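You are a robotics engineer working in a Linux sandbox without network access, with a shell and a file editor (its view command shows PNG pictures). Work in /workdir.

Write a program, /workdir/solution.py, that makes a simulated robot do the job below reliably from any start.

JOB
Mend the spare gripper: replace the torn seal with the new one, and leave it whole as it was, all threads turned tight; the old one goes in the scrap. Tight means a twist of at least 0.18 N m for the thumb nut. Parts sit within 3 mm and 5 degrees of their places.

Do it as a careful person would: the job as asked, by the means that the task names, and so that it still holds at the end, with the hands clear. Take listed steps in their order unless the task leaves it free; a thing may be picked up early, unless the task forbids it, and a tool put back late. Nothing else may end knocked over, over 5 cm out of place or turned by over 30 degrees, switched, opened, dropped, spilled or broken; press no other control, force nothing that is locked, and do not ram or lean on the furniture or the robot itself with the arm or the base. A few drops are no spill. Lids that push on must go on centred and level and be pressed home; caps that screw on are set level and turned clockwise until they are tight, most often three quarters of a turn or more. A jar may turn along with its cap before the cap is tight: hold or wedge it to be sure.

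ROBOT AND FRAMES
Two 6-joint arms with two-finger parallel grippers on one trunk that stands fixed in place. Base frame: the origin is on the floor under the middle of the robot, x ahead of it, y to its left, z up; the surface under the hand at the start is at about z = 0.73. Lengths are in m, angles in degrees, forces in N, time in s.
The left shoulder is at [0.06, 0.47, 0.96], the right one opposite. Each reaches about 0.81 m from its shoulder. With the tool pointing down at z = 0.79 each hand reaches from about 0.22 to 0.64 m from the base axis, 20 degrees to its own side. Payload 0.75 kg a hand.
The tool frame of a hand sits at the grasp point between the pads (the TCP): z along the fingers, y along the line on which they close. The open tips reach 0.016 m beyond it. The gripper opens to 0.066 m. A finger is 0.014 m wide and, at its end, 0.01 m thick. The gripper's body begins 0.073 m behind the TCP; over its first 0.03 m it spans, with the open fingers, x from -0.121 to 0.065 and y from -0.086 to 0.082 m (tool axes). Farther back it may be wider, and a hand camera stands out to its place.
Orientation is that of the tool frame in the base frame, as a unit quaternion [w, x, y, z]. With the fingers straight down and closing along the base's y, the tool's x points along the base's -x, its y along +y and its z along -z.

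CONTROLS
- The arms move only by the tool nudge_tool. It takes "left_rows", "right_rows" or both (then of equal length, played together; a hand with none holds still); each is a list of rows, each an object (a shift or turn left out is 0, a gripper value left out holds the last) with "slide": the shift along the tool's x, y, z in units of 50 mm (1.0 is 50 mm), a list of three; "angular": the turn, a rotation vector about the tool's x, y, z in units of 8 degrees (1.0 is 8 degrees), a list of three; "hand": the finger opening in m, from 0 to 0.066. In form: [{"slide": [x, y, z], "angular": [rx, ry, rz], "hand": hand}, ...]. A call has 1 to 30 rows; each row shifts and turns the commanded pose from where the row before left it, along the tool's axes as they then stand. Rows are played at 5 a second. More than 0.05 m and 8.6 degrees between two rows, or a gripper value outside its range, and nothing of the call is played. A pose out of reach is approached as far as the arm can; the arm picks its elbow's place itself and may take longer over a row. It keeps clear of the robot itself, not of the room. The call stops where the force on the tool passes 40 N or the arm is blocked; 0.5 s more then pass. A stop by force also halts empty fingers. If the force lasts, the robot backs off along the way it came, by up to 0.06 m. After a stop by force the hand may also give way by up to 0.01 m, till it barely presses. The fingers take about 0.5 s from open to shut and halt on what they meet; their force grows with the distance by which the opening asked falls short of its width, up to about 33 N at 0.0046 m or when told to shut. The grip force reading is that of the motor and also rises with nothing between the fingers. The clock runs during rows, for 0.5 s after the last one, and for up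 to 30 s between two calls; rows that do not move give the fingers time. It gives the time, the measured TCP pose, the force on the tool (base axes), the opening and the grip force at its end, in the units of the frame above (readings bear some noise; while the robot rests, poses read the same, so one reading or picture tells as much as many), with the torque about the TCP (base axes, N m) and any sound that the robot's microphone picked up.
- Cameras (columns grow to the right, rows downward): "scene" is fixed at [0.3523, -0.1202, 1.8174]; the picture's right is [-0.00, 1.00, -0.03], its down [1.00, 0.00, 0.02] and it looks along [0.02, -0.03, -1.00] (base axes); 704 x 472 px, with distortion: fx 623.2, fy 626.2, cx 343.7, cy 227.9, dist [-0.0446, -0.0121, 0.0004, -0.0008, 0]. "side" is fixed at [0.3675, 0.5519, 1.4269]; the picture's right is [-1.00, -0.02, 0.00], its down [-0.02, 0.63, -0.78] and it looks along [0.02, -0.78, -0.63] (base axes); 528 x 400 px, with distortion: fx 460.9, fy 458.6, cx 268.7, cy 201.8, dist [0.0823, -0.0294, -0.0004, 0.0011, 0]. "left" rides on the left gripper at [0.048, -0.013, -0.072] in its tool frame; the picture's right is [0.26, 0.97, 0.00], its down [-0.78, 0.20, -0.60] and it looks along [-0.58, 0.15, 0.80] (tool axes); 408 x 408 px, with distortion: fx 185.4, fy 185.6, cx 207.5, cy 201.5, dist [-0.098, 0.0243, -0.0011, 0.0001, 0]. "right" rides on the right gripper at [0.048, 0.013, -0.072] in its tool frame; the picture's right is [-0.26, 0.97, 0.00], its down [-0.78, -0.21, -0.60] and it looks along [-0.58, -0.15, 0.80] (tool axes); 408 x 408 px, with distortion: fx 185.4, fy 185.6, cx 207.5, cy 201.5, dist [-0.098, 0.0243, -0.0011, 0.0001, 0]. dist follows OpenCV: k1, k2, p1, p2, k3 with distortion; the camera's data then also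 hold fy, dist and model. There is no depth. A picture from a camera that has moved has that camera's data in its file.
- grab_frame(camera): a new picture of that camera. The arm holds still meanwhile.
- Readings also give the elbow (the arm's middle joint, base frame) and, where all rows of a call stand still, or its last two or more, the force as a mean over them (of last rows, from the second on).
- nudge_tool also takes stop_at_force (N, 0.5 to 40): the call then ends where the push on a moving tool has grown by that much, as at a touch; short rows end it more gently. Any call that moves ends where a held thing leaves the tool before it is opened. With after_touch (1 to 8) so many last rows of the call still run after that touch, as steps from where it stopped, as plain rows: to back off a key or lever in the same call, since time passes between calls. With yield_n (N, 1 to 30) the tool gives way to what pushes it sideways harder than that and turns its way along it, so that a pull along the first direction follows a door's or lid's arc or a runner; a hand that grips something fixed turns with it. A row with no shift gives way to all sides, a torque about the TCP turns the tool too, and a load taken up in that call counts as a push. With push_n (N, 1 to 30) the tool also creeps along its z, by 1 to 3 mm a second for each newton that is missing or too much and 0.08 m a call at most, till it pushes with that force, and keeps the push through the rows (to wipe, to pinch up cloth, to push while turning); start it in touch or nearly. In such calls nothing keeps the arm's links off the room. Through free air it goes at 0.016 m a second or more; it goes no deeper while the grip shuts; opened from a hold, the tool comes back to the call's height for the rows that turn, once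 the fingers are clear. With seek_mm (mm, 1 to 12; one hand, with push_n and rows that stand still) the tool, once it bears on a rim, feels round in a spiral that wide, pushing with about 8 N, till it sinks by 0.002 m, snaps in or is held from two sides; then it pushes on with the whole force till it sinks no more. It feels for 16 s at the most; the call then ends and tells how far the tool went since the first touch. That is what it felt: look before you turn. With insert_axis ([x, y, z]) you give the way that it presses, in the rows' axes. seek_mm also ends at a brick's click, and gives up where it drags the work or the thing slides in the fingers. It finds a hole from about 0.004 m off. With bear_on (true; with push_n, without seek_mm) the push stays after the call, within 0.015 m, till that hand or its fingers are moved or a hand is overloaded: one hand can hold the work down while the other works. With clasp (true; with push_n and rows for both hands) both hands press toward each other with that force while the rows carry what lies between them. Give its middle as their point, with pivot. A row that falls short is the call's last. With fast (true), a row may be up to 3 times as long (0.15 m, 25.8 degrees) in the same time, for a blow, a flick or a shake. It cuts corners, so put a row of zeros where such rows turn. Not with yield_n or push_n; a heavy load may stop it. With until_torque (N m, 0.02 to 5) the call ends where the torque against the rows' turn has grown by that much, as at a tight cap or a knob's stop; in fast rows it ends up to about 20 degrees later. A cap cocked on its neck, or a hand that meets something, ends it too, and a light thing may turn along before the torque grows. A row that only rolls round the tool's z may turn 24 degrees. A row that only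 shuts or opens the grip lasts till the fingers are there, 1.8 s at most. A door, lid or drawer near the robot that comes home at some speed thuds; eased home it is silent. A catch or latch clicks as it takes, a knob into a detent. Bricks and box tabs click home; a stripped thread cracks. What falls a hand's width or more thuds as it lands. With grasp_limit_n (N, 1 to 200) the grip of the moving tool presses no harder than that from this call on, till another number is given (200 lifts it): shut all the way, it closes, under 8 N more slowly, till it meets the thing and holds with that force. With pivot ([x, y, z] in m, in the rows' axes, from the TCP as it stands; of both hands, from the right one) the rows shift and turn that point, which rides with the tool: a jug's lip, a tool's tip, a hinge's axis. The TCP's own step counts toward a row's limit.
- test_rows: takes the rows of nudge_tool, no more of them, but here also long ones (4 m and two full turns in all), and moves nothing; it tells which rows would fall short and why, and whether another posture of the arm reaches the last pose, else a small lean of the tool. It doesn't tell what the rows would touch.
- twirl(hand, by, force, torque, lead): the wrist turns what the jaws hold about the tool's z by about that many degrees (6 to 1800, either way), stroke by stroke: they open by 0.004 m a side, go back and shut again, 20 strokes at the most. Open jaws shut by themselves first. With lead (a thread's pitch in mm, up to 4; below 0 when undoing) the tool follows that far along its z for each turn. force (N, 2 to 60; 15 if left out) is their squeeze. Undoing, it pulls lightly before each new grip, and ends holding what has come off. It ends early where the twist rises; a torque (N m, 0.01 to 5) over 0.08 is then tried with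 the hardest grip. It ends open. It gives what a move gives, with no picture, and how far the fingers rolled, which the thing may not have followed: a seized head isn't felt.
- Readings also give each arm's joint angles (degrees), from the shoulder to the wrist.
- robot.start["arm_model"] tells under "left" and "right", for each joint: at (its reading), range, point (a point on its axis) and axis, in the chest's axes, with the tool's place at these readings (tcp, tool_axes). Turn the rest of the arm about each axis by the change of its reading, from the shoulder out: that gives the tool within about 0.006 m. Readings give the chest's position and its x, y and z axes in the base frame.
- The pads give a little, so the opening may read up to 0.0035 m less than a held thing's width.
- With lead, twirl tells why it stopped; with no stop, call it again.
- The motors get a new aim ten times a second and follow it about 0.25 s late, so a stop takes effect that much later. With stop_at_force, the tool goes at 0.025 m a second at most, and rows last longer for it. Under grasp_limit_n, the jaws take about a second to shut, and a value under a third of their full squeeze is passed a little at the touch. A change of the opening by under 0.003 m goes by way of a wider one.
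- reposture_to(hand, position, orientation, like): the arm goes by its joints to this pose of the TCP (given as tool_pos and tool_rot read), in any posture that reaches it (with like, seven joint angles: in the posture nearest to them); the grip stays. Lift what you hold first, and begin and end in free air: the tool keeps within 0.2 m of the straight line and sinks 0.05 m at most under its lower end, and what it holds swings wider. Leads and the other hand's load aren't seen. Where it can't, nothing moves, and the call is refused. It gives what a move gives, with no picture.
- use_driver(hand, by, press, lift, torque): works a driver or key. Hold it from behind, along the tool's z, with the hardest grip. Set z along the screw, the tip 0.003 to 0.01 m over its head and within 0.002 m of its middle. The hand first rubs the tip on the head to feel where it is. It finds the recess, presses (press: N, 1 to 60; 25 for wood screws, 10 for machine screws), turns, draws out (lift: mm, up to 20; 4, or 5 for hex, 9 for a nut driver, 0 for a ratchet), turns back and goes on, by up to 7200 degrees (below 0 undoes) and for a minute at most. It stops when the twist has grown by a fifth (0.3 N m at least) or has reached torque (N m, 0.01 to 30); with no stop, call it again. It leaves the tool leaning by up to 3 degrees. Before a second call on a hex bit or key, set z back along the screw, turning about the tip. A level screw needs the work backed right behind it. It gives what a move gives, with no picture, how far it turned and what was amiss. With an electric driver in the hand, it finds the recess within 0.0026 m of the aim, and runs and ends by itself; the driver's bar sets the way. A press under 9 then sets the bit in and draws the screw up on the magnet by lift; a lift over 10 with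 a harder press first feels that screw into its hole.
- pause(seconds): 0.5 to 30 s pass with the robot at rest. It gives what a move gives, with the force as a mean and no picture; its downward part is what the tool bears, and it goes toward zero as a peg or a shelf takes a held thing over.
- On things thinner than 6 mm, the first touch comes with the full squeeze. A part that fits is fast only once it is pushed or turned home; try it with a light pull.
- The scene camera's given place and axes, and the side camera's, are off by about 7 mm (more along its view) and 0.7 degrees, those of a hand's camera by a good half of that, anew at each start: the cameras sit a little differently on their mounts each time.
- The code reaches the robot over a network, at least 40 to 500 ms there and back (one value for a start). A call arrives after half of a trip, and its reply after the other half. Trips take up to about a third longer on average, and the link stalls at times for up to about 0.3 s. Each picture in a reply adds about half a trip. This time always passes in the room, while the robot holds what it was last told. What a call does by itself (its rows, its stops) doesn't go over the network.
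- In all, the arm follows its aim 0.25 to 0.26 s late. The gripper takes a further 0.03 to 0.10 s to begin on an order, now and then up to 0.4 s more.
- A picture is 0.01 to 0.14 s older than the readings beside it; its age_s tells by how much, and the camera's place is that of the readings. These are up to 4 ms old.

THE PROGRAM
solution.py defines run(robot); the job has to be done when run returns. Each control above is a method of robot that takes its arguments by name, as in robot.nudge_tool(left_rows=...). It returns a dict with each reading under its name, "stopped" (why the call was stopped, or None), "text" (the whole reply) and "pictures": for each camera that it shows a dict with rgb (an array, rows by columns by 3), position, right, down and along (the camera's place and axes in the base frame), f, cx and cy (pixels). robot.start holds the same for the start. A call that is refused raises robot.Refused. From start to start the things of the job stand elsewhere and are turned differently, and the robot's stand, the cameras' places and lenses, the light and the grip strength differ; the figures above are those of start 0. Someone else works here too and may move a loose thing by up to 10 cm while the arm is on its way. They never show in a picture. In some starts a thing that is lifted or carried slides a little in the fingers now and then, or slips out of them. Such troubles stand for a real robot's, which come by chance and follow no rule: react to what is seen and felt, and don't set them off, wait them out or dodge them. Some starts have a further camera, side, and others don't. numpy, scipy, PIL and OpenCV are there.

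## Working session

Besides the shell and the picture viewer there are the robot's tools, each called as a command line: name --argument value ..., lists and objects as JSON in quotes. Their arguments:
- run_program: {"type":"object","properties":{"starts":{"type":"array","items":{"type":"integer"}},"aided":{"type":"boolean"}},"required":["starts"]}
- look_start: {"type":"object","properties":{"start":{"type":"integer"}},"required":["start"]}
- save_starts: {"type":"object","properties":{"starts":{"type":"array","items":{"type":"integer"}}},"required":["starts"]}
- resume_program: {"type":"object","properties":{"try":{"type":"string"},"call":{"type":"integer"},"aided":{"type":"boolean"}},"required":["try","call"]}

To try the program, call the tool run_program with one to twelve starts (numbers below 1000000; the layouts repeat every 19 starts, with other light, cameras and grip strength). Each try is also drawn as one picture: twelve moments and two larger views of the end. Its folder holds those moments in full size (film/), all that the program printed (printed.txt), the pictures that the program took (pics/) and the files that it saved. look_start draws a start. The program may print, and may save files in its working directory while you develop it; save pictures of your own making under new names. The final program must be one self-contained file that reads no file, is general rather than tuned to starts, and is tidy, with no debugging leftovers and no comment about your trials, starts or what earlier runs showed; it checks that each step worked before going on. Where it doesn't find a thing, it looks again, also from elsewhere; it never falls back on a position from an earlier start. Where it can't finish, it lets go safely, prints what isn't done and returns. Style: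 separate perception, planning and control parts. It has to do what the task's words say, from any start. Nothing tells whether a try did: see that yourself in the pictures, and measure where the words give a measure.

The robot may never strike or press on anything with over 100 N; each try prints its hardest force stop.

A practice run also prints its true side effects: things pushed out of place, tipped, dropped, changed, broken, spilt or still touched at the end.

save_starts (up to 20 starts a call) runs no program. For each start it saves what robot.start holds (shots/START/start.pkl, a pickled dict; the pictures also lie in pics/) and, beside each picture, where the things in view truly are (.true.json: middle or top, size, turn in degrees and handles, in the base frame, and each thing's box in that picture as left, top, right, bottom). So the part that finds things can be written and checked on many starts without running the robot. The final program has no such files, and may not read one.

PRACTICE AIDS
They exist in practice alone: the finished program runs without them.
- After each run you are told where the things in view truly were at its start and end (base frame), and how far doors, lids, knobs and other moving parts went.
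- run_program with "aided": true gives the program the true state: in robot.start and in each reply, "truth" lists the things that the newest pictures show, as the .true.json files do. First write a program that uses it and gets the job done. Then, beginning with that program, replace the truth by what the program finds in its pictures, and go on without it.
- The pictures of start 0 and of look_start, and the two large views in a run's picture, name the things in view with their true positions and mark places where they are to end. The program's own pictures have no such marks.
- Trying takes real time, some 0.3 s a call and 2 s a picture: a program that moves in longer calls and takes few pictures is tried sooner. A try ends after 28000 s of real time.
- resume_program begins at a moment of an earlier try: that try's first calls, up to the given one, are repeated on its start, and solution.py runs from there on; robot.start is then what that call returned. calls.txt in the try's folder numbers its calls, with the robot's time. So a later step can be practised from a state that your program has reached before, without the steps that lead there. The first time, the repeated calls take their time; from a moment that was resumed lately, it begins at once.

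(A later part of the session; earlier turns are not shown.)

View /workdir/tmp/m1.png

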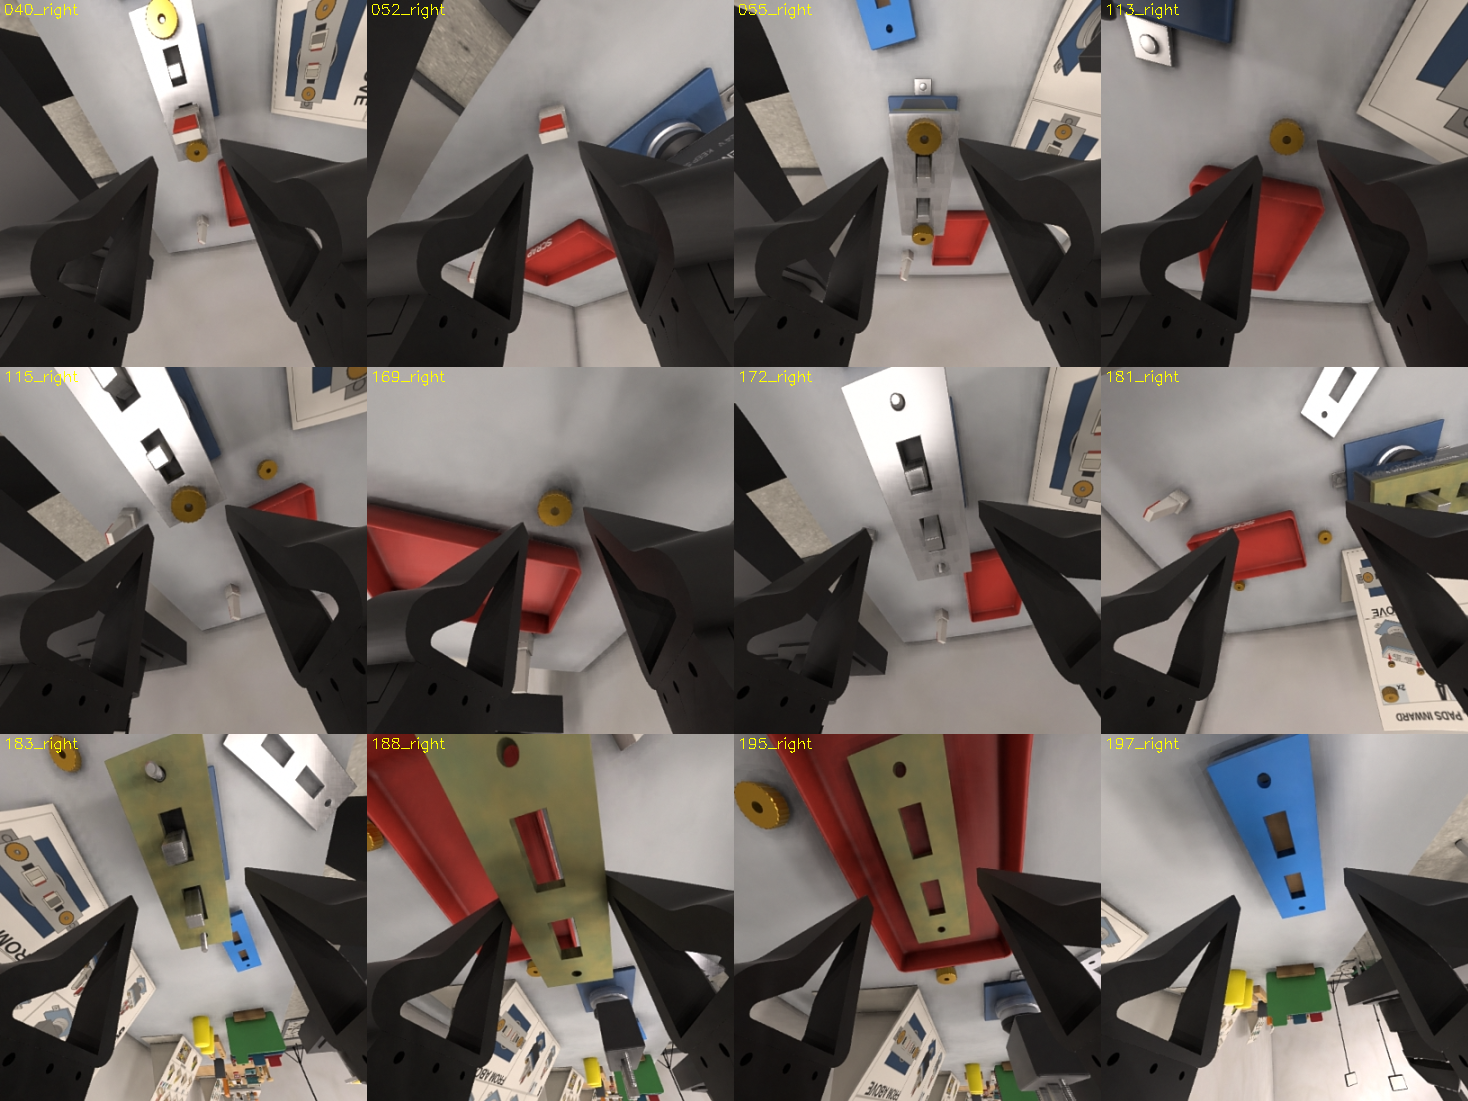

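```bash
cd /workdir; sed -n 1,330p src/f_planning.py
```

```text
# ----------------------------------------------------------------------------
# Planning: grasps, places and routes that keep clear of everything
# ----------------------------------------------------------------------------

SIDE, LEEWAY = 0.62, 7 * MM                              # how far the arms go to the sides; more with each pared margin
PLATFORM = box(0.2, 0.8, 0, 0.885, (-0.007, 0))
WRIST = np.concatenate([
    lattice(mm(*range(-45, 41, 12)), mm(*range(-88, 89, 11)), mm(-69)),
    lattice(mm(*range(-125, -45, 11)), mm(*range(-30, 31, 12)), mm(-69)),
    lattice(mm(46, 58, 70), mm(*range(-30, 31, 12)), mm(-62)),
    lattice(mm(-125, 70), mm(-30, -10, 10, 30), mm(-85, -105, -125)),
    lattice(mm(-45, -15, 15, 40), mm(-88, 88), mm(-85, -105)),
    lattice(mm(-45, 0, 45), mm(-45, 0, 45), mm(-140, -170, -200, -230))])


@lru_cache(64)
def hand_points(opening):
    """Points all over the hand, in the tool's frame."""
    jaws = []
    for z in np.arange(16, -70, -7):
        low, high, thick = (np.interp(-z, [-16, 15, 33, 60], values)
                            for values in ([-7, -13, -19, -28], [8, 14.5, 18, 22], [10, 15, 24, 36]))
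        across = opening / 2 + np.linspace(0, thick, 3) * MM
        jaws.append(lattice(np.linspace(low, high, 3) * MM, np.r_[across, -across], [z * MM]))
    return np.concatenate([*jaws, WRIST])


def thing_points(kind):
    """Points all over the box round a thing, in its own frame."""
    low, high = kind.hull.min(0), kind.hull.max(0)
    return lattice(*(np.linspace(a, b, 2 + int((b - a) / (11 * MM))) for a, b in zip(low, high)))


def loaded_points(arm, opening):
    """Points all over a hand and what it holds, in the tool's frame."""
    load = [apply(arm.held.T, thing_points(arm.held.thing.kind))] if arm.held else []
    return np.concatenate([hand_points(opening), *load])


class Terrain:
    """How high everything on the bench reaches over each cell of the map, with a margin all round."""

    def __init__(self, bench, without=None, margin=3.5 * MM):
        self.level, self.tray = bench.level, bench.where(bench.tray)
        low, raised = np.zeros((2, *MAP_SHAPE), np.float32)
        if self.tray is not None:
            paint(low, map_pixels(apply(self.tray, TRAY_BOTTOM)), TRAY_FLOOR, 0)
        walls = [box(1, 0.2, 0, 2, (0, side * (SIDE + bench.pared * LEEWAY + 0.2))) for side in (1, -1)]
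        for corners in sorted([PLATFORM, *walls, *bench.solids(without)], key=lambda corners: corners[:, 2].max()):
            paint(raised if corners[:, 2].min() > self.level + BODY_UNDER - MM else low, map_pixels(corners),
                  corners[:, 2].max() - self.level + 0.75 * margin, margin)
        self.floor, self.roof = np.maximum(bench.strange, low), BODY_UNDER - margin
        self.height = np.maximum(self.floor, raised)
        self.empty, self.airy = (cv2.distanceTransform(np.uint8(free), cv2.DIST_L2, 5) * CELL
                                 for free in (bench.bare & (self.height == 0), self.height < 70 * MM))

    def clearance(self, T, points):
        points = apply(T, points)
        return (points[:, 2] - self.level - self.height[cells(points)]).min()

    def room(self, T, points):
        """Like clearance, but the points may also lie under the spare gripper's body."""
        points = apply(T, points)
        z, where = points[:, 2] - self.level, cells(points)
        return np.maximum(z - self.height[where], np.minimum(z - self.floor[where], self.roof - z)).min()

    def pinches_tray(self, T, grasp):
        """Whether a wall of the tray would come between a jaw and what it closes on."""
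        if self.tray is None:
            return False
        ways = np.outer((1, -1), (grasp.opening / 2, grasp.width / 2 - 8 * MM)).ravel()
        tips, corner = apply(inv(self.tray) @ T, lattice([0], ways, [TIP_REACH])), TRAY.hull.max(0)
        inside = np.all(np.abs(tips[:, :2]) < corner[:2], 1)
        return tips[:, 2].min() < corner[2] + 3 * MM and np.any(inside[::2] != inside[1::2])

    def grounded(self, kind, T):
        """The pose let down or raised on to the table or the tray's floor, if it is near that."""
        floor = self.level + min(self.floor[cells(apply(T, kind.middle))], TRAY_FLOOR)
        height = apply(T, kind.hull)[:, 2].min() - floor
        return shift(z=-height) @ T if height < 5 * MM else T


class Grasp:
    """A pose of the tool in a thing's frame. It may be taken `spare` less deep; `ready` ones suit the seat. A thing
    that is taken askew may turn in the jaws, till it is as narrow as `least`."""

    def __init__(self, centre, closing, approach, lean, depth, spare, width, cost, ready, least=None):
        approach = rot(np.array(closing) * lean * DEG) @ approach
        self.T = pose(centre + (depth - TIP_REACH) * approach, np.c_[np.cross(closing, approach), closing, approach])
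        self.spare, self.width, self.least, self.cost, self.ready = spare, width, least or width, cost, ready
        self.opening, self.release = min(OPEN, width + 20 * MM), min(OPEN, width + 10 * MM)


DOWN = (0, 0, -1)
LEANS = (0, 12, 20, 28, 35, 42, 49, 55, 66, 78, 90, 102, 114, 125, 131, 138, 145, 152, 166, 180)


def lean_cost(lean):
    """Askew grasps cost more, and most of all those that cannot stand a thing upright or tip an upturned one over."""
    return 0.08 * (lean > 0) + 0.001 * min(lean, 50) + 0.15 * (55 < lean < 125 or lean > 145)


def slab_grasps(kind):
    width, thick = np.ptp(kind.hull, axis=0)[[0, 2]]
    return [Grasp(mm(0, along, 0), (side, 0, 0), DOWN, lean, depth, depth + thick - 5 * MM, width,
                  0.004 * abs(along) + 0.005 * abs(lean) - 8 * depth, abs(along) <= 20 and abs(lean) <= 20)
            for along in (0, 10, -10, 20, -20, 35, -35, 50, -50, 64, -64) for lean in range(-50, 51, 10)
            for depth in (mm(3.5) if kind is PLATE else mm(3.5, 9)) for side in (1, -1)]


def nut_grasps():
    """By the rim or, on one that lies on its side, any way round. Some lean away from a wall and keep off it."""
    grasps = [Grasp(mm(0, off, 10), (side, 0, 0), DOWN, -side * lean, *mm(5.5, 6.5, 24.5),
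                    lean_cost(lean) + 0.07 * off, lean == 0)
              for off, leans in ((0, LEANS), (4, (12, 20, 28, 152, 166))) for lean in leans for side in (1, -1)
              if lean or side > 0]
    for yaw, side in product(np.arange(0, 360, 15) * DEG, (0, 1, -1)):
        across, _, closing = rot((0, yaw, 0)).T
        cost = 0.45 + 0.3 * abs(np.sin(2 * yaw)) + 0.1 * abs(side)
        grasps.append(Grasp(mm(0, 0, 8.5) - side * 6 * MM * across, closing, (0, -1, 0), 18 * side, *mm(6.5, 3),
                            np.ptp(NUT.hull @ closing), cost, False, NUT_HIGH))
    return grasps


def finger_grasps():
    """By the blade or the socket, across the finger's width or its thickness."""
    grasps = []
    for side in (1, -1):
        wide, thin = (side, 0, 0), (0, side, 0)
        for lean in [way * lean for lean in LEANS for way in (1, -1) if lean or way > 0]:
            best = mm(0, -3, 45), wide, 8, 19.5, 0.25 * (side > 0 and lean == 0), lean == 0
            for centre, closing, depth, width, cost, ready in (
                    best, (mm(0, -6, 62), wide, 6, 19.5, 0.3, False), (mm(0, -4, 44), thin, 5, 16, 0.4, False),
                    (mm(0, 0, 18), wide, 5, 25.5, 0.3, False), (mm(0, 0, 18), thin, 5, 24, 0.3, False)):
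                grasps.append(Grasp(centre, closing, DOWN, lean, depth * MM, 6.5 * MM, width * MM,
                                    cost + lean_cost(abs(lean)), ready))
    return grasps


GRASPS = {kind: sorted(grasps, key=lambda grasp: grasp.cost) for kind, grasps in [
    (NUT, nut_grasps()), (FINGER, finger_grasps()),
    *((kind, slab_grasps(kind)) for kind in (PLATE, NEW_SEAL, TORN_SEAL))]}


class Hold:
    """How a hand holds a thing, or is going to: T is the thing's pose in the tool's frame."""

    def __init__(self, thing, grasp, T):
        self.thing, self.grasp, self.T = thing, grasp, T


class Plan:
    """Which arm takes the thing from its place with the tool where, and at which pose it lets it go."""

    def __init__(self, arm, hold, place, tool, goal, cost):
        self.arm, self.hold, self.place, self.tool, self.goal, self.cost = arm, hold, place, tool, goal, cost
        self.final = False


def backed(T, distance):
    return T @ shift(z=-distance)


def hover_height(hold):
    """How far back from a grasp the finger tips are clear of the thing."""
    return min(TIP_REACH - apply(hold.T, hold.thing.kind.hull)[:, 2].min() + 30 * MM, 70 * MM)


def strain(arm, T):
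    """A cost for how near a pose comes to the arm's limits; infinite beyond them."""
    room = arm.linkage.room(arm.linkage.angles(T) - arm.calibration.offsets(arm.side))
    return np.inf if room < 3 * DEG else 0.12 * max(0.0, 1 - room / (20 * DEG))


def forearm_clear(arm, T, terrain):
    elbow, wrist = arm.linkage.chain(arm.linkage.angles(T))[1][2:4]
    girth = mm(0, 0, -45) + lattice(mm(-35, 0, 35), mm(-35, 0, 35), [0])
    return terrain.clearance(np.eye(4), (np.linspace(elbow, wrist, 14)[:, None] + girth).reshape(-1, 3)) > 0


def roll_of(arm, T):
    return arm.linkage.angles(T)[5]


def points_down(T):
    """Whether a pose of the tool is steep enough to work with."""
    return T[2, 2] < -np.cos(56 * DEG) and abs(T[2, 1]) < np.sin(40 * DEG)


def grasps_for(kind, rest):
    """The grasps with which a thing can be laid down in that rest."""
    return [grasp for grasp in GRASPS[kind] if points_down(rest @ grasp.T)]


def ready_grasps(kind, bound=np.inf):
    return [grasp for grasp in GRASPS[kind] if grasp.ready and grasp.cost <= bound]


def feasible_grasps(arm, thing, place, terrain, grasps):
    """Those of the grasps that this arm can make on a thing at this place, as (cost, tool pose, hold)."""
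    for grasp in grasps:
        for alike in thing.kind.alike if thing.kind is NUT else [np.eye(4)]:
            T = place @ alike @ grasp.T
            if not points_down(T):
                continue
            points = hand_points(grasp.opening)
            short = max(0.0, 1.5 * MM - terrain.room(T, points)) / -T[2, 2]
            if short > grasp.spare:
                continue
            cost = grasp.cost + max(strain(arm, T), strain(arm, backed(T, 45 * MM)))
            if cost == np.inf:
                continue
            T = backed(T, short)
            hold = Hold(thing, grasp, inv(T) @ place @ alike)
            if (all(terrain.room(backed(T, back), points) > 0 for back in mm(0, 15, 30)) and
                    terrain.clearance(backed(T, hover_height(hold)), points) > 0 and
                    forearm_clear(arm, T, terrain) and not terrain.pinches_tray(T, grasp)):
                repeats = sum(np.linalg.norm(gap(T, other)[3:]) < 25 * DEG for other in thing.tried)
                yield cost + 16 * short + 0.15 * repeats, T, hold


def askew(hold, goal):
    """Where the hand would have to lean far, a small thing is let go tilted and drops into place."""
    kind, T = hold.thing.kind, goal @ inv(hold.T)
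    lean, most = np.arcsin(T[2, 0]), {NUT: 20 * DEG, FINGER: 12 * DEG}.get(kind, 0)
    angle = np.clip(lean - np.clip(lean, -38 * DEG, 27 * DEG), -most, most)
    if not angle:
        return goal
    tilted = T @ turn(y=-angle) @ hold.T
    move = apply(goal, kind.middle) - apply(tilted, kind.middle)
    return shift(*move[:2], apply(goal, kind.hull)[:, 2].min() - apply(tilted, kind.hull)[:, 2].min()) @ tilted


def best_goal(arm, hold, start, goals, terrain, bound=np.inf):
    """The cheapest of the goals (cost, pose) at which the hand can let the thing go, and its cost."""
    best, back, roll = None, inv(hold.T), roll_of(arm, start)
    points = hand_points(hold.grasp.release)
    for cost, goal in goals:
        if cost >= bound:
            break
        if not points_down(goal @ back):
            continue
        goal = askew(hold, goal)
        T = goal @ back
        cost += strain(arm, T) + 0.04 * abs(roll_of(arm, T) - roll)
        if cost < bound and strain(arm, backed(T, 45 * MM)) < np.inf:
            short = max(0.0, -terrain.clearance(T, points))
            T, cost = shift(z=short) @ T, cost + 6 * short + 60 * max(short - 4.5 * MM, 0)
            if (short < 9 * MM and cost < bound and terrain.clearance(backed(T, 30 * MM), points) > 0 and
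                    forearm_clear(arm, T, terrain)):
                best, bound = shift(z=short) @ goal, cost
    return best, bound


def plan_transfer(arm, thing, place, goals, terrain, grasps):
    """The cheapest pair of a grasp and a goal, or None."""
    plan = None
    for cost, T, hold in feasible_grasps(arm, thing, place, terrain, grasps) if goals else ():
        bound = plan.cost if plan else np.inf
        if hold.grasp.cost + goals[0][0] + 0.05 >= bound:
            break
        cost += 0.02 * abs(roll_of(arm, T) - arm.q[5])
        goal, rest = best_goal(arm, hold, T, goals, terrain, bound - cost)
        if goal is not None and cost + rest < bound:
            plan = Plan(arm, hold, place, T, goal, cost + rest)
    return plan


def seat_goals(bench, thing):
    return [(0.0, bench.stand @ bench.seat_of(thing) @ alike) for alike in thing.kind.alike]


def tray_goals(bench):
    """Poses for a seal in the tray: flat in its middle if the hand has room there."""
    goals = [(0.01 * abs(x) + 0.003 * abs(y) + 0.02 * abs(tilt),
              bench.where(bench.tray) @ shift(x * MM, y * MM, TRAY_FLOOR) @ TORN_SEAL.resting((0, tilt)) @ alike)
             for x in (0, 5, -5) for y in (0, 14, -14) for tilt in (0, 8, -8, 16, -16, 24, -24)
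             for alike in TORN_SEAL.alike]
    return sorted(goals, key=lambda goal: goal[0])


def distance_to_lane(points, start, end):
    lane = end - start
    part = np.clip(np.sum((points - start) * lane, -1) / (np.sum(lane * lane, -1) + 1e-9), 0, 1)
    return np.linalg.norm(points - start - part[..., None] * lane, axis=-1)


def spot_costs(bench, thing, spots, near):
    """Spots cost more the longer the ways to and from them are, and the more they are in other things' ways."""
    kind, home = thing.kind, bench.stand[:2, 3]
    out = np.linalg.norm(spots - home, axis=1)
    cost = (0.5 if kind.slab else 0.25) * (out + np.linalg.norm(spots - near[:2], axis=1)) + np.maximum(out - 0.33, 0)
    for other in bench.things:
        for place in (None if other.seated else bench.where(other), other.spot) if other is not thing else ():
            if place is not None:
                there, sizes = place[:2, 3], np.minimum([kind.radius, other.kind.radius], 0.06)
                tall = (kind is FINGER) != (other.kind is FINGER)
                away = np.minimum(distance_to_lane(spots, home, there), distance_to_lane(there, home, spots))
                cost += (2 if tall else 0.5) * np.maximum(sizes.max() + 35 * MM - away, 0)
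                apart = sizes.sum() + (80 if tall and (kind.slab or other.kind.slab) else 45) * MM
                cost += 6 * np.maximum(apart - np.linalg.norm(spots - there, axis=1), 0)
    return cost


def table_goals(bench, thing, worker, arm, terrain, rest, near, all_over=False):
    """Poses on the bare table that the arm reaches, and from which the worker can take the thing on: the best, or some
    from all over it. Of those, any from which it can be moved will do to hand it over or to tip an upturned one."""
    kind = thing.kind
    onward = ready_grasps(kind, 0.04) if rest[2, 2] > 0.9 else grasps_for(kind, kind.rests[int(rest[2, 2] < -0.9)])
    takings = [(0.0, Terrain(bench, thing, 10 * MM), onward), (0.3, terrain, onward)]
    if all_over and (arm is not worker or bench.where(thing)[2, 2] < -0.8 < rest[2, 2]):
        takings.append((1.0, terrain, grasps_for(kind, rest)))
    spots = lattice(*(np.arange(low, high, 0.01) for low, high in zip(MAP_LOW, MAP_HIGH)), [bench.level])
    reach = np.max([np.linalg.norm((spots - each.linkage.shoulder)[:, :2], axis=1) for each in (worker, arm)], 0)
    usable = (terrain.empty[cells(spots)] > (35 if kind.slab else 25) * MM) & (reach < 0.6)
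    spots, reach = spots[usable], reach[usable]
    costs = spot_costs(bench, thing, spots[:, :2], near) + np.maximum(reach - 0.48, 0) + 6 * np.maximum(reach - 0.54, 0)
    for room, wanted in ((terrain.empty, 55 * MM), (terrain.airy, 115 * MM)):
        costs += 3 * np.maximum(wanted - room[cells(spots)], 0)
    turns = [turn(z=yaw * DEG) @ rest for yaw in range(0, 360, 15 if kind.slab else 30)]
    footprints = np.array([apply(T, thing_points(kind)) for T in turns])
    goals, tried = [], np.zeros((0, 3))
    for k in np.argsort(costs):
        if len(tried) > 120 or (not all_over and sum(cost < costs[k] + 0.1 for cost, _ in goals) > 90):
            break
        if np.all(np.linalg.norm(tried - spots[k], axis=1) > (29 if all_over else 19) * MM):
            tried = np.r_[tried, spots[k:k + 1]]
            for j in np.flatnonzero(terrain.empty[cells(spots[k] + footprints)].min(1) > 12 * MM):
```

```bash
cd /workdir; sed -n 330,449p src/f_planning.py; cat src/d_world.py
```

```text
            for j in np.flatnonzero(terrain.empty[cells(spots[k] + footprints)].min(1) > 12 * MM):
                goal = shift(*spots[k]) @ turns[j]
                again = (extra + cost for extra, ground, grasps in takings
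                         for cost, _, _ in feasible_grasps(worker, thing, goal, ground, grasps)
                         if all_over or cost < 0.45)
                goals += [(costs[k] + cost, goal) for cost in islice(again, 1)]
    return sorted(goals, key=lambda goal: goal[0])


def plan_move(bench, arms, thing, destination):
    """The next move toward the destination: straight there, or else to the table for a better grasp."""
    worker, kind, terrain = arms[0], thing.kind, Terrain(bench, thing)
    place = bench.where(thing) if thing.seated else terrain.grounded(kind, bench.where(thing))
    if destination != "table":
        goals, grasps = ((seat_goals(bench, thing), ready_grasps(kind)) if destination == "seat" else
                         (tray_goals(bench), GRASPS[kind]))
        plan = plan_transfer(worker, thing, place, goals, terrain, grasps)
        if plan:
            plan.final = True
            return plan
    for rest, all_over in product(kind.rests, (False, True)):
        grasps, plans = grasps_for(kind, rest), []
        for arm in arms:
            if any(feasible_grasps(arm, thing, place, terrain, grasps)):
                goals = table_goals(bench, thing, worker, arm, terrain, rest, place[:3, 3], all_over)
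                plans.append(plan_transfer(arm, thing, place, goals, terrain, grasps))
        if any(plans):
            return min(filter(None, plans), key=lambda plan: plan.cost)
    return None


def adjusted(bench, plan):
    """The plan's grasp on the thing as it is now seen to lie; None if that differs much, or leaves the hand no room."""
    thing = plan.hold.thing
    moved, T = gap(plan.place, bench.where(thing)), bench.where(thing) @ inv(plan.place) @ plan.tool
    if np.linalg.norm(moved[:3]) > 9 * MM or np.linalg.norm(moved[3:]) > 9 * DEG:
        return None
    level, terrain, grasp = shift(z=plan.tool[2, 3] - T[2, 3]) @ T, Terrain(bench, thing, 1 * MM), plan.hold.grasp
    cramped = terrain.room(level, hand_points(grasp.opening)) < -4 * MM or terrain.pinches_tray(level, grasp)
    return None if cramped and not thing.seated else T


def reserve_spots(bench, worker, helper):
    """Keeps the nearest room for the cover plate, and room where the new seal can change hands."""
    for thing, arm in ((bench.seal, helper), (bench.plate, worker)):
        near, terrain = bench.where(thing)[:3, 3], Terrain(bench, thing)
        goals = table_goals(bench, thing, worker, arm, terrain, thing.kind.rests[0], near)
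        thing.spot = goals[0][1] if goals else None


def way_out(arm, bench):
    """The shortest level shift that brings a held thing out from under the spare gripper's body, or None."""
    points = apply(inv(bench.stand) @ arm.tool @ arm.held.T, thing_points(arm.held.thing.kind))
    points = points[points[:, 2] < BODY_TOP - 10 * MM]
    if not len(points):
        return None
    outward = np.arctan2(*points.mean(0)[1::-1])
    terrain, hand = Terrain(bench), hand_points(arm.width)
    for distance in np.arange(0, 0.1, 3 * MM):
        for angle in outward + np.array([0, 20, -20, 40, -40, 60, -60]) * DEG:
            away = distance * rot((0, 0, angle))[:, 0]
            if np.all(np.abs(points + away)[:, :2] < PLATE.hull.max(0)[:2] + 9 * MM, 1).any():
                continue
            move = shift(*bench.stand[:3, :3] @ away)
            if not distance or terrain.clearance(shift(z=6 * MM) @ move @ arm.tool, hand) > -3 * MM:
                return move if distance else None
    return None


def inward(points):
    """The shift along y that brings the points well within the sides of the work space."""
    limit = SIDE - 8 * MM
    return max(-limit - points[:, 1].min(), 0) + min(limit - points[:, 1].max(), 0)


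def route(arm, goal, terrain, points, margin):
    """Poses that lead to the goal as low as they can, drawn taut over whatever is in the way."""
    track = [arm.tool, *trace(arm.tool, goal, arm.angles_for, 12 * MM)]
    aside = [0, *(inward(apply(T, points)) for T in track[1:-1]), 0]
    track = [shift(y=y) @ T for y, T in zip(aside, track)]
    heights = [min(T[2, 3] + max(0.0, margin - terrain.clearance(T, points)),
                   max(track[0][2, 3], goal[2, 3], terrain.level + 0.27 - (points @ T[2, :3]).min())) for T in track]
    poses, here = [], 0
    while True:
        poses.append(shift(z=heights[here] - track[here][2, 3]) @ track[here])
        if here == len(track) - 1:
            return poses
        ahead = 1 + np.flatnonzero([*aside[here + 1:-1], 1])[0]
        slopes = (np.array(heights[here + 1:][:ahead]) - heights[here]) / np.arange(1, ahead + 1)
        here += 1 + np.flatnonzero(slopes > slopes.max() - 0.1 * MM)[-1]


def viewpoint(arm, target, height, terrain, yaw=0.0):
    """A pose from which the hand's camera has a point in sight: over it, or as near as the arm gets. Or None."""
    outward = unit(target[:2] - arm.linkage.shoulder[:2])
    facing, points = np.arctan2(outward[1], outward[0]), loaded_points(arm, OPEN)
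    for back in np.arange(0, min(np.linalg.norm(target[:2] - arm.linkage.shoulder[:2]) - 0.15, 0.26), 0.03):
        T = upright((*(target[:2] - back * outward), terrain.level + height), yaw + facing * min(back / 0.09, 1)) @ FLIP
        T = shift(z=np.clip(30 * MM - terrain.clearance(T, points), 0, max(0.33 - height, 0))) @ T
        if strain(arm, T) < 0.06 and terrain.clearance(T, points) > 20 * MM:
            return T
    return None


def search_pattern(centre, stand):
    """Looks that cover the spare gripper and ever wider rings round a point, as (target, height, yaw, radius)."""
    def ring(radius, angles):
        targets = [centre + radius * rot((0, 0, angle * DEG))[:, 0] for angle in angles]
        return np.maximum(targets, (PLATFORM[:, 0].max() + 0.03, -SIDE, 0))

    angles = np.array([180, 60, -60, 120, -120, 0])
    return [(centre, 0.2, 0, 0.12), (centre, 0.2, 90, 0.15), (stand, 0.27, 0, 0.12), (centre, 0.2, -90, 0.15),
            *((target, 0.2, 0, 0.15) for target in ring(0.11, angles)),
            *((target, 0.28, 0, 0.2) for target in ring(0.22, angles)),
            *((target, 0.15, angle / 2, 0.15) for target, angle in zip(ring(0.08, angles - 30), angles - 30)),
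            *((target, 0.24, 45, 0.2) for target in ring(0.33, range(0, 360, 40)))]


def home_of(arm):
    return upright((0.3, 0.75 * arm.linkage.shoulder[1], TABLE + 0.32)) @ FLIP


# ----------------------------------------------------------------------------
# Perception: what lies where on the bench
# ----------------------------------------------------------------------------

CELL = TopView.CELL
MAP_LOW, MAP_HIGH = np.array([0.1, -0.8]), np.array([0.8, 0.8])
MAP_SHAPE = tuple(np.ceil((MAP_HIGH - MAP_LOW) / CELL - 1e-6).astype(int))


def cells(points):
    """Rows and columns of the bench's map under the points."""
    index = np.round((points[..., :2] - MAP_LOW) / CELL).astype(int)
    return np.clip(index[..., 0], 0, MAP_SHAPE[0] - 1), np.clip(index[..., 1], 0, MAP_SHAPE[1] - 1)


def map_pixels(points):
    return ((points[:, :2] - MAP_LOW) / CELL)[:, ::-1]


def paint(image, pixels, value, margin):
    """Fills the hull of the pixels, grown by the margin."""
    angles = np.arange(8) * np.pi / 4
    grown = np.clip(pixels, -3000, 3000)[:, None] + margin / CELL * np.c_[np.cos(angles), np.sin(angles)]
    cv2.fillConvexPoly(image, cv2.convexHull(np.round(16 * grown.reshape(-1, 2)).astype(np.int32)), value, shift=4)


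def covers(corners, point):
    """Whether a convex piece, seen from above, covers a point."""
    return cv2.pointPolygonTest(cv2.convexHull(np.float32(corners[:, :2])), tuple(point[:2]), False) >= 0


class Thing:
    """A loose thing or a part of the spare gripper. `loose` is its pose in the spare gripper's frame, if it is
    known to lie off its seat."""

    def __init__(self, name, kind, seat=None, seated=False):
        self.name, self.kind, self.seat = name, kind, seat
        self.seated = self.fast = seated
        self.turned = NUT_THREAD * (kind is NUT)
        self.loose = self.last_seen = self.spot = None
        self.tried, self.found_again = [], False


class Bench:
    """The spare gripper, the loose things and the bare table between them."""

    def __init__(self, calibration):
        self.calibration = calibration
        ends = (1, -1)
        self.fingers = [Thing("finger", FINGER, upright((0, end * FINGER_Y, PLATE_TOP + MM), (end < 0) * np.pi), True)
                        for end in ends]
        self.nuts = [Thing("thumb nut", NUT, shift(0, end * STUD_Y, PLATE_TOP), True) for end in ends]
        self.plate = Thing("cover plate", PLATE, shift(z=BODY_TOP + SEAL_THICK), True)
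        self.torn = Thing("torn seal", TORN_SEAL, shift(z=BODY_TOP), True)
        self.seal = Thing("new seal", NEW_SEAL, shift(z=BODY_TOP))
        self.tray = Thing("scrap tray", TRAY)
        self.things = [*self.fingers, *self.nuts, self.plate, self.torn, self.seal, self.tray]
        self.block = None
        self.seen, self.plain, self.bare, self.inland = np.zeros((4, *MAP_SHAPE), bool)
        self.strange, self.pared = np.zeros(MAP_SHAPE, np.float32), 0

    @property
    def stand(self):
        return self.calibration.stand()

    @property
    def level(self):
        return self.stand[2, 3]

    def seat_of(self, thing):
        """Where a part sits on the spare gripper; a nut that is not screwed down sits on the stud's tip."""
        return shift(z=NUT_TRAVEL * (thing.kind is NUT and not thing.fast)) @ thing.seat

    def where(self, thing):
        """A thing's pose in the base frame, or None if it is not known."""
        T = self.seat_of(thing) if thing.seated else thing.loose
        return None if T is None else self.stand @ T

    def note(self, thing, T):
        """Takes in where a thing was seen."""
        thing.seated = thing.seat is not None and self.sits(thing, T)
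        T = shift(z=self.level - T[2, 3]) @ T if thing is self.tray else T
        thing.loose, thing.last_seen = None if thing.seated else inv(self.stand) @ T, T[:3, 3]
        thing.fast &= thing.seated
        if thing is self.seal and tilt_of(T) < 3 * DEG and abs(T[2, 3] - self.level - BLOCK_HIGH) < 6 * MM:
            self.block = upright((*thing.loose[:2, 3], 0), yaw_of(thing.loose))

    def lose(self, thing, near):
        thing.seated = thing.fast = False
        thing.loose, thing.last_seen, thing.turned = None, near, 0.0

    def sits(self, thing, T):
        """Whether a part at this pose is on its seat."""
        off, kind = inv(self.stand @ self.seat_of(thing)) @ T, thing.kind
        miss = min(np.linalg.norm(apply(off @ alike, kind.hull) - kind.hull, axis=1).max() for alike in kind.alike)
        return miss < (5 if kind.slab else 8) * MM

    def taken(self, thing, T):
        """Whether a pose is that of the thing's twin, or lies deep in something that is not part of the job."""
        middle = apply(T, thing.kind.middle)
        twins = [self.where(other) for other in self.things if other.kind is thing.kind and other is not thing]
        return self.strange[cells(middle)] > 0.06 or any(
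            np.linalg.norm(apply(twin, thing.kind.middle) - middle) < 18 * MM for twin in twins if twin is not None)

    def ground(self, point, without):
        """The level of whatever lies next under a point."""
        tray = [] if self.tray.loose is None else [apply(self.where(self.tray), TRAY_BOTTOM)]
        return max([self.level] + [corners[:, 2].max() for corners in self.solids(without) + tray
                                   if corners[:, 2].max() < point[2] and covers(corners, point)])

    def height_of(self, thing):
        """How far a thing's lowest point is over the table."""
        return apply(self.where(thing), thing.kind.hull)[:, 2].min() - self.level

    def in_tray(self, thing):
        """The share of a thing's corners that lie within the tray's walls."""
        corners = apply(inv(self.where(self.tray)) @ self.where(thing), thing.kind.hull)
        return np.mean(np.all(np.abs(corners[:, :2]) < TRAY.hull.max(0)[:2] + 2 * MM, 1))

    def assembly(self, without=None):
        """The shape of the spare gripper as it is now."""
        shape = Shape().include(STAND)
        for thing in self.things:
            if thing.seated and thing is not without:
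                shape.include(thing.kind.shape, self.seat_of(thing))
        return shape.done()

    def solids(self, without=None):
        """The corners, in the base frame, of each convex piece of what is known to stand on the table."""
        placed = [(self.stand, STAND.corners), (None if self.block is None else self.stand @ self.block, BLOCK)]
        placed += [(self.where(thing), thing.kind.body) for thing in self.things if thing is not without]
        return [apply(T, corners) for T, body in placed if T is not None for corners in body]

    def outlines(self):
        return [*self.solids(), apply(self.where(self.tray), TRAY.hull)]

    def add_view(self, top):
        """Notes where a picture shows the bare table, and where it shows something that is not known."""
        light, colour = top.lab[..., 0], np.hypot(top.lab[..., 1], top.lab[..., 2])
        steep = np.sqrt(np.sum(top.dx ** 2 + top.dy ** 2, 2))
        near = top.valid & (top.grain < 4.5 * MM)
        known = np.zeros(MAP_SHAPE, np.uint8)
        for corners in self.outlines():
            paint(known, top.project(apply(inv(top.camera), corners)), 1, 12 * MM)
        robot = cv2.dilate(cv2.morphologyEx(np.uint8(light < 36), cv2.MORPH_OPEN, disc(3)), disc(5))
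        plain = cv2.erode(np.uint8(near & (light > 40) & (colour < 9) & (steep < 1.6)), disc(2))
        _, labels, stats, _ = cv2.connectedComponentsWithStats(cv2.morphologyEx(plain, cv2.MORPH_OPEN, disc(7)))
        wide = stats[:, cv2.CC_STAT_AREA] * CELL ** 2 > 0.09 ** 2
        self.plain |= cv2.dilate(np.uint8(wide[labels] & (labels > 0)), disc(2)) > 0
        self.seen |= cv2.erode(np.uint8(near), disc(3)).astype(bool) & (known == 0) & (robot == 0)
        labels = cv2.connectedComponents(np.uint8(self.plain | (known > 0)))[1]
        self.bare |= self.plain & (labels == np.bincount(labels[self.plain], minlength=1).argmax())

    def chart(self, tops):
        """Maps the table. Right beside the known things it is taken to be bare, though they hide or shade it."""
        for top in tops:
            self.add_view(top)
        self.strange = self.strange_heights()
        inland, beside = np.zeros((2, *MAP_SHAPE), np.uint8)
        if self.bare.any():
            paint(inland, np.argwhere(self.bare)[::7, ::-1], 1, 0)
        for corners in self.outlines():
            paint(beside, map_pixels(corners), 1, 35 * MM)
        self.inland = cv2.erode(inland, disc(15 * MM / CELL)) > 0
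        self.bare |= self.inland & (beside > 0) & (self.strange == 0)

    def shun(self, point):
        """Nothing is to be put down near this point any more."""
        near = np.zeros(MAP_SHAPE, np.uint8)
        paint(near, map_pixels(point[None]), 1, 20 * MM)
        self.bare &= near == 0

    def pare(self):
        """Gives up some of the margin that was at first kept from the strange things and from the table's sides."""
        if self.pared < 2:
            self.strange = np.maximum(0.96 * self.strange - 12 * MM, 0)
            self.pared += 1

    def strange_heights(self):
        """Heights for whatever else covers the table, taken to rise steeply from where the bare table ends."""
        strange = cv2.morphologyEx(np.uint8(self.seen & ~self.bare), cv2.MORPH_OPEN, disc(8))
        strange = cv2.morphologyEx(strange, cv2.MORPH_CLOSE, disc(25)) & ~self.bare
        depth = cv2.distanceTransform(cv2.dilate(strange, disc(3)), cv2.DIST_L2, 5)
        large = cv2.morphologyEx(strange, cv2.MORPH_OPEN, np.ones((35, 35), np.uint8))
        run = np.cumsum(large, 0, np.float32)
        behind = run - np.maximum.accumulate(np.where(large, 0, run), 0)
        return np.minimum(2.2 * CELL * np.maximum(depth, behind), 0.28)
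```

```bash
cd /workdir; cat off.py; grep -l "reserve_spots\|plan_move" t*.py e*.py x_*.py; ls runs | sed 's/_start.*//' | sort | uniq -c | tail -25; nproc
```

```text
"""offline views of a logged run"""
from dev import *
import glob,re,sys
class R: Refused=Exception
class Fixed(View):
    camera=None
def job_of(run,ck): return load('runs/%s/ck_%02d.pkl'%(run,ck),R())[1]
_logs={}
def view_of(run,job,p):
    log=_logs.setdefault(run,None) or _logs.__setitem__(run,load_run('runs/'+run)) or _logs[run]
    f=[list(r['pictures'].values())[0]['file'] for n,k,r in log if n=='grab_frame'][p-1]
    kw=[k for n,k,r in log if n in('locate','search','hold','stand') and k['pic']==p][0]
    arm=[a for a in job.arms if a.side==kw['side']][0];arm.reply={**arm.reply,arm.side+'_gripper_width':kw['width']};arm.held=None
    d=json.load(open(f+'.json'));d['rgb']=cv2.imread(f+'.png')[:,:,::-1]
    v=Fixed(arm,d);v.camera=kw['camera'];return v
def fp(T): return 'None' if T is None else '(%.1f %.1f %.1f yaw %.0f tilt %.0f)'%(T[0,3]/MM,T[1,3]/MM,(T[2,3]-TABLE)/MM,yaw_of(T)/DEG,tilt_of(T)/DEG)
t12b.py
t20.py
t24.py
t27.py
t33.py
t37.py
t60.py
t67.py
t69.py
t8.py
e19.py
e4.py
x_lean.py
      8 034
      1 035
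      1 036
      1 037
      1 038
     12 039
     12 040
      8 041
      8 042
      1 043
      1 044
      1 045
     12 046
     12 047
     12 048
      1 049
      6 050
      6 051
      6 052
      8 053
      8 054
     12 055
      1 056
      1 057
     12 058
2
```

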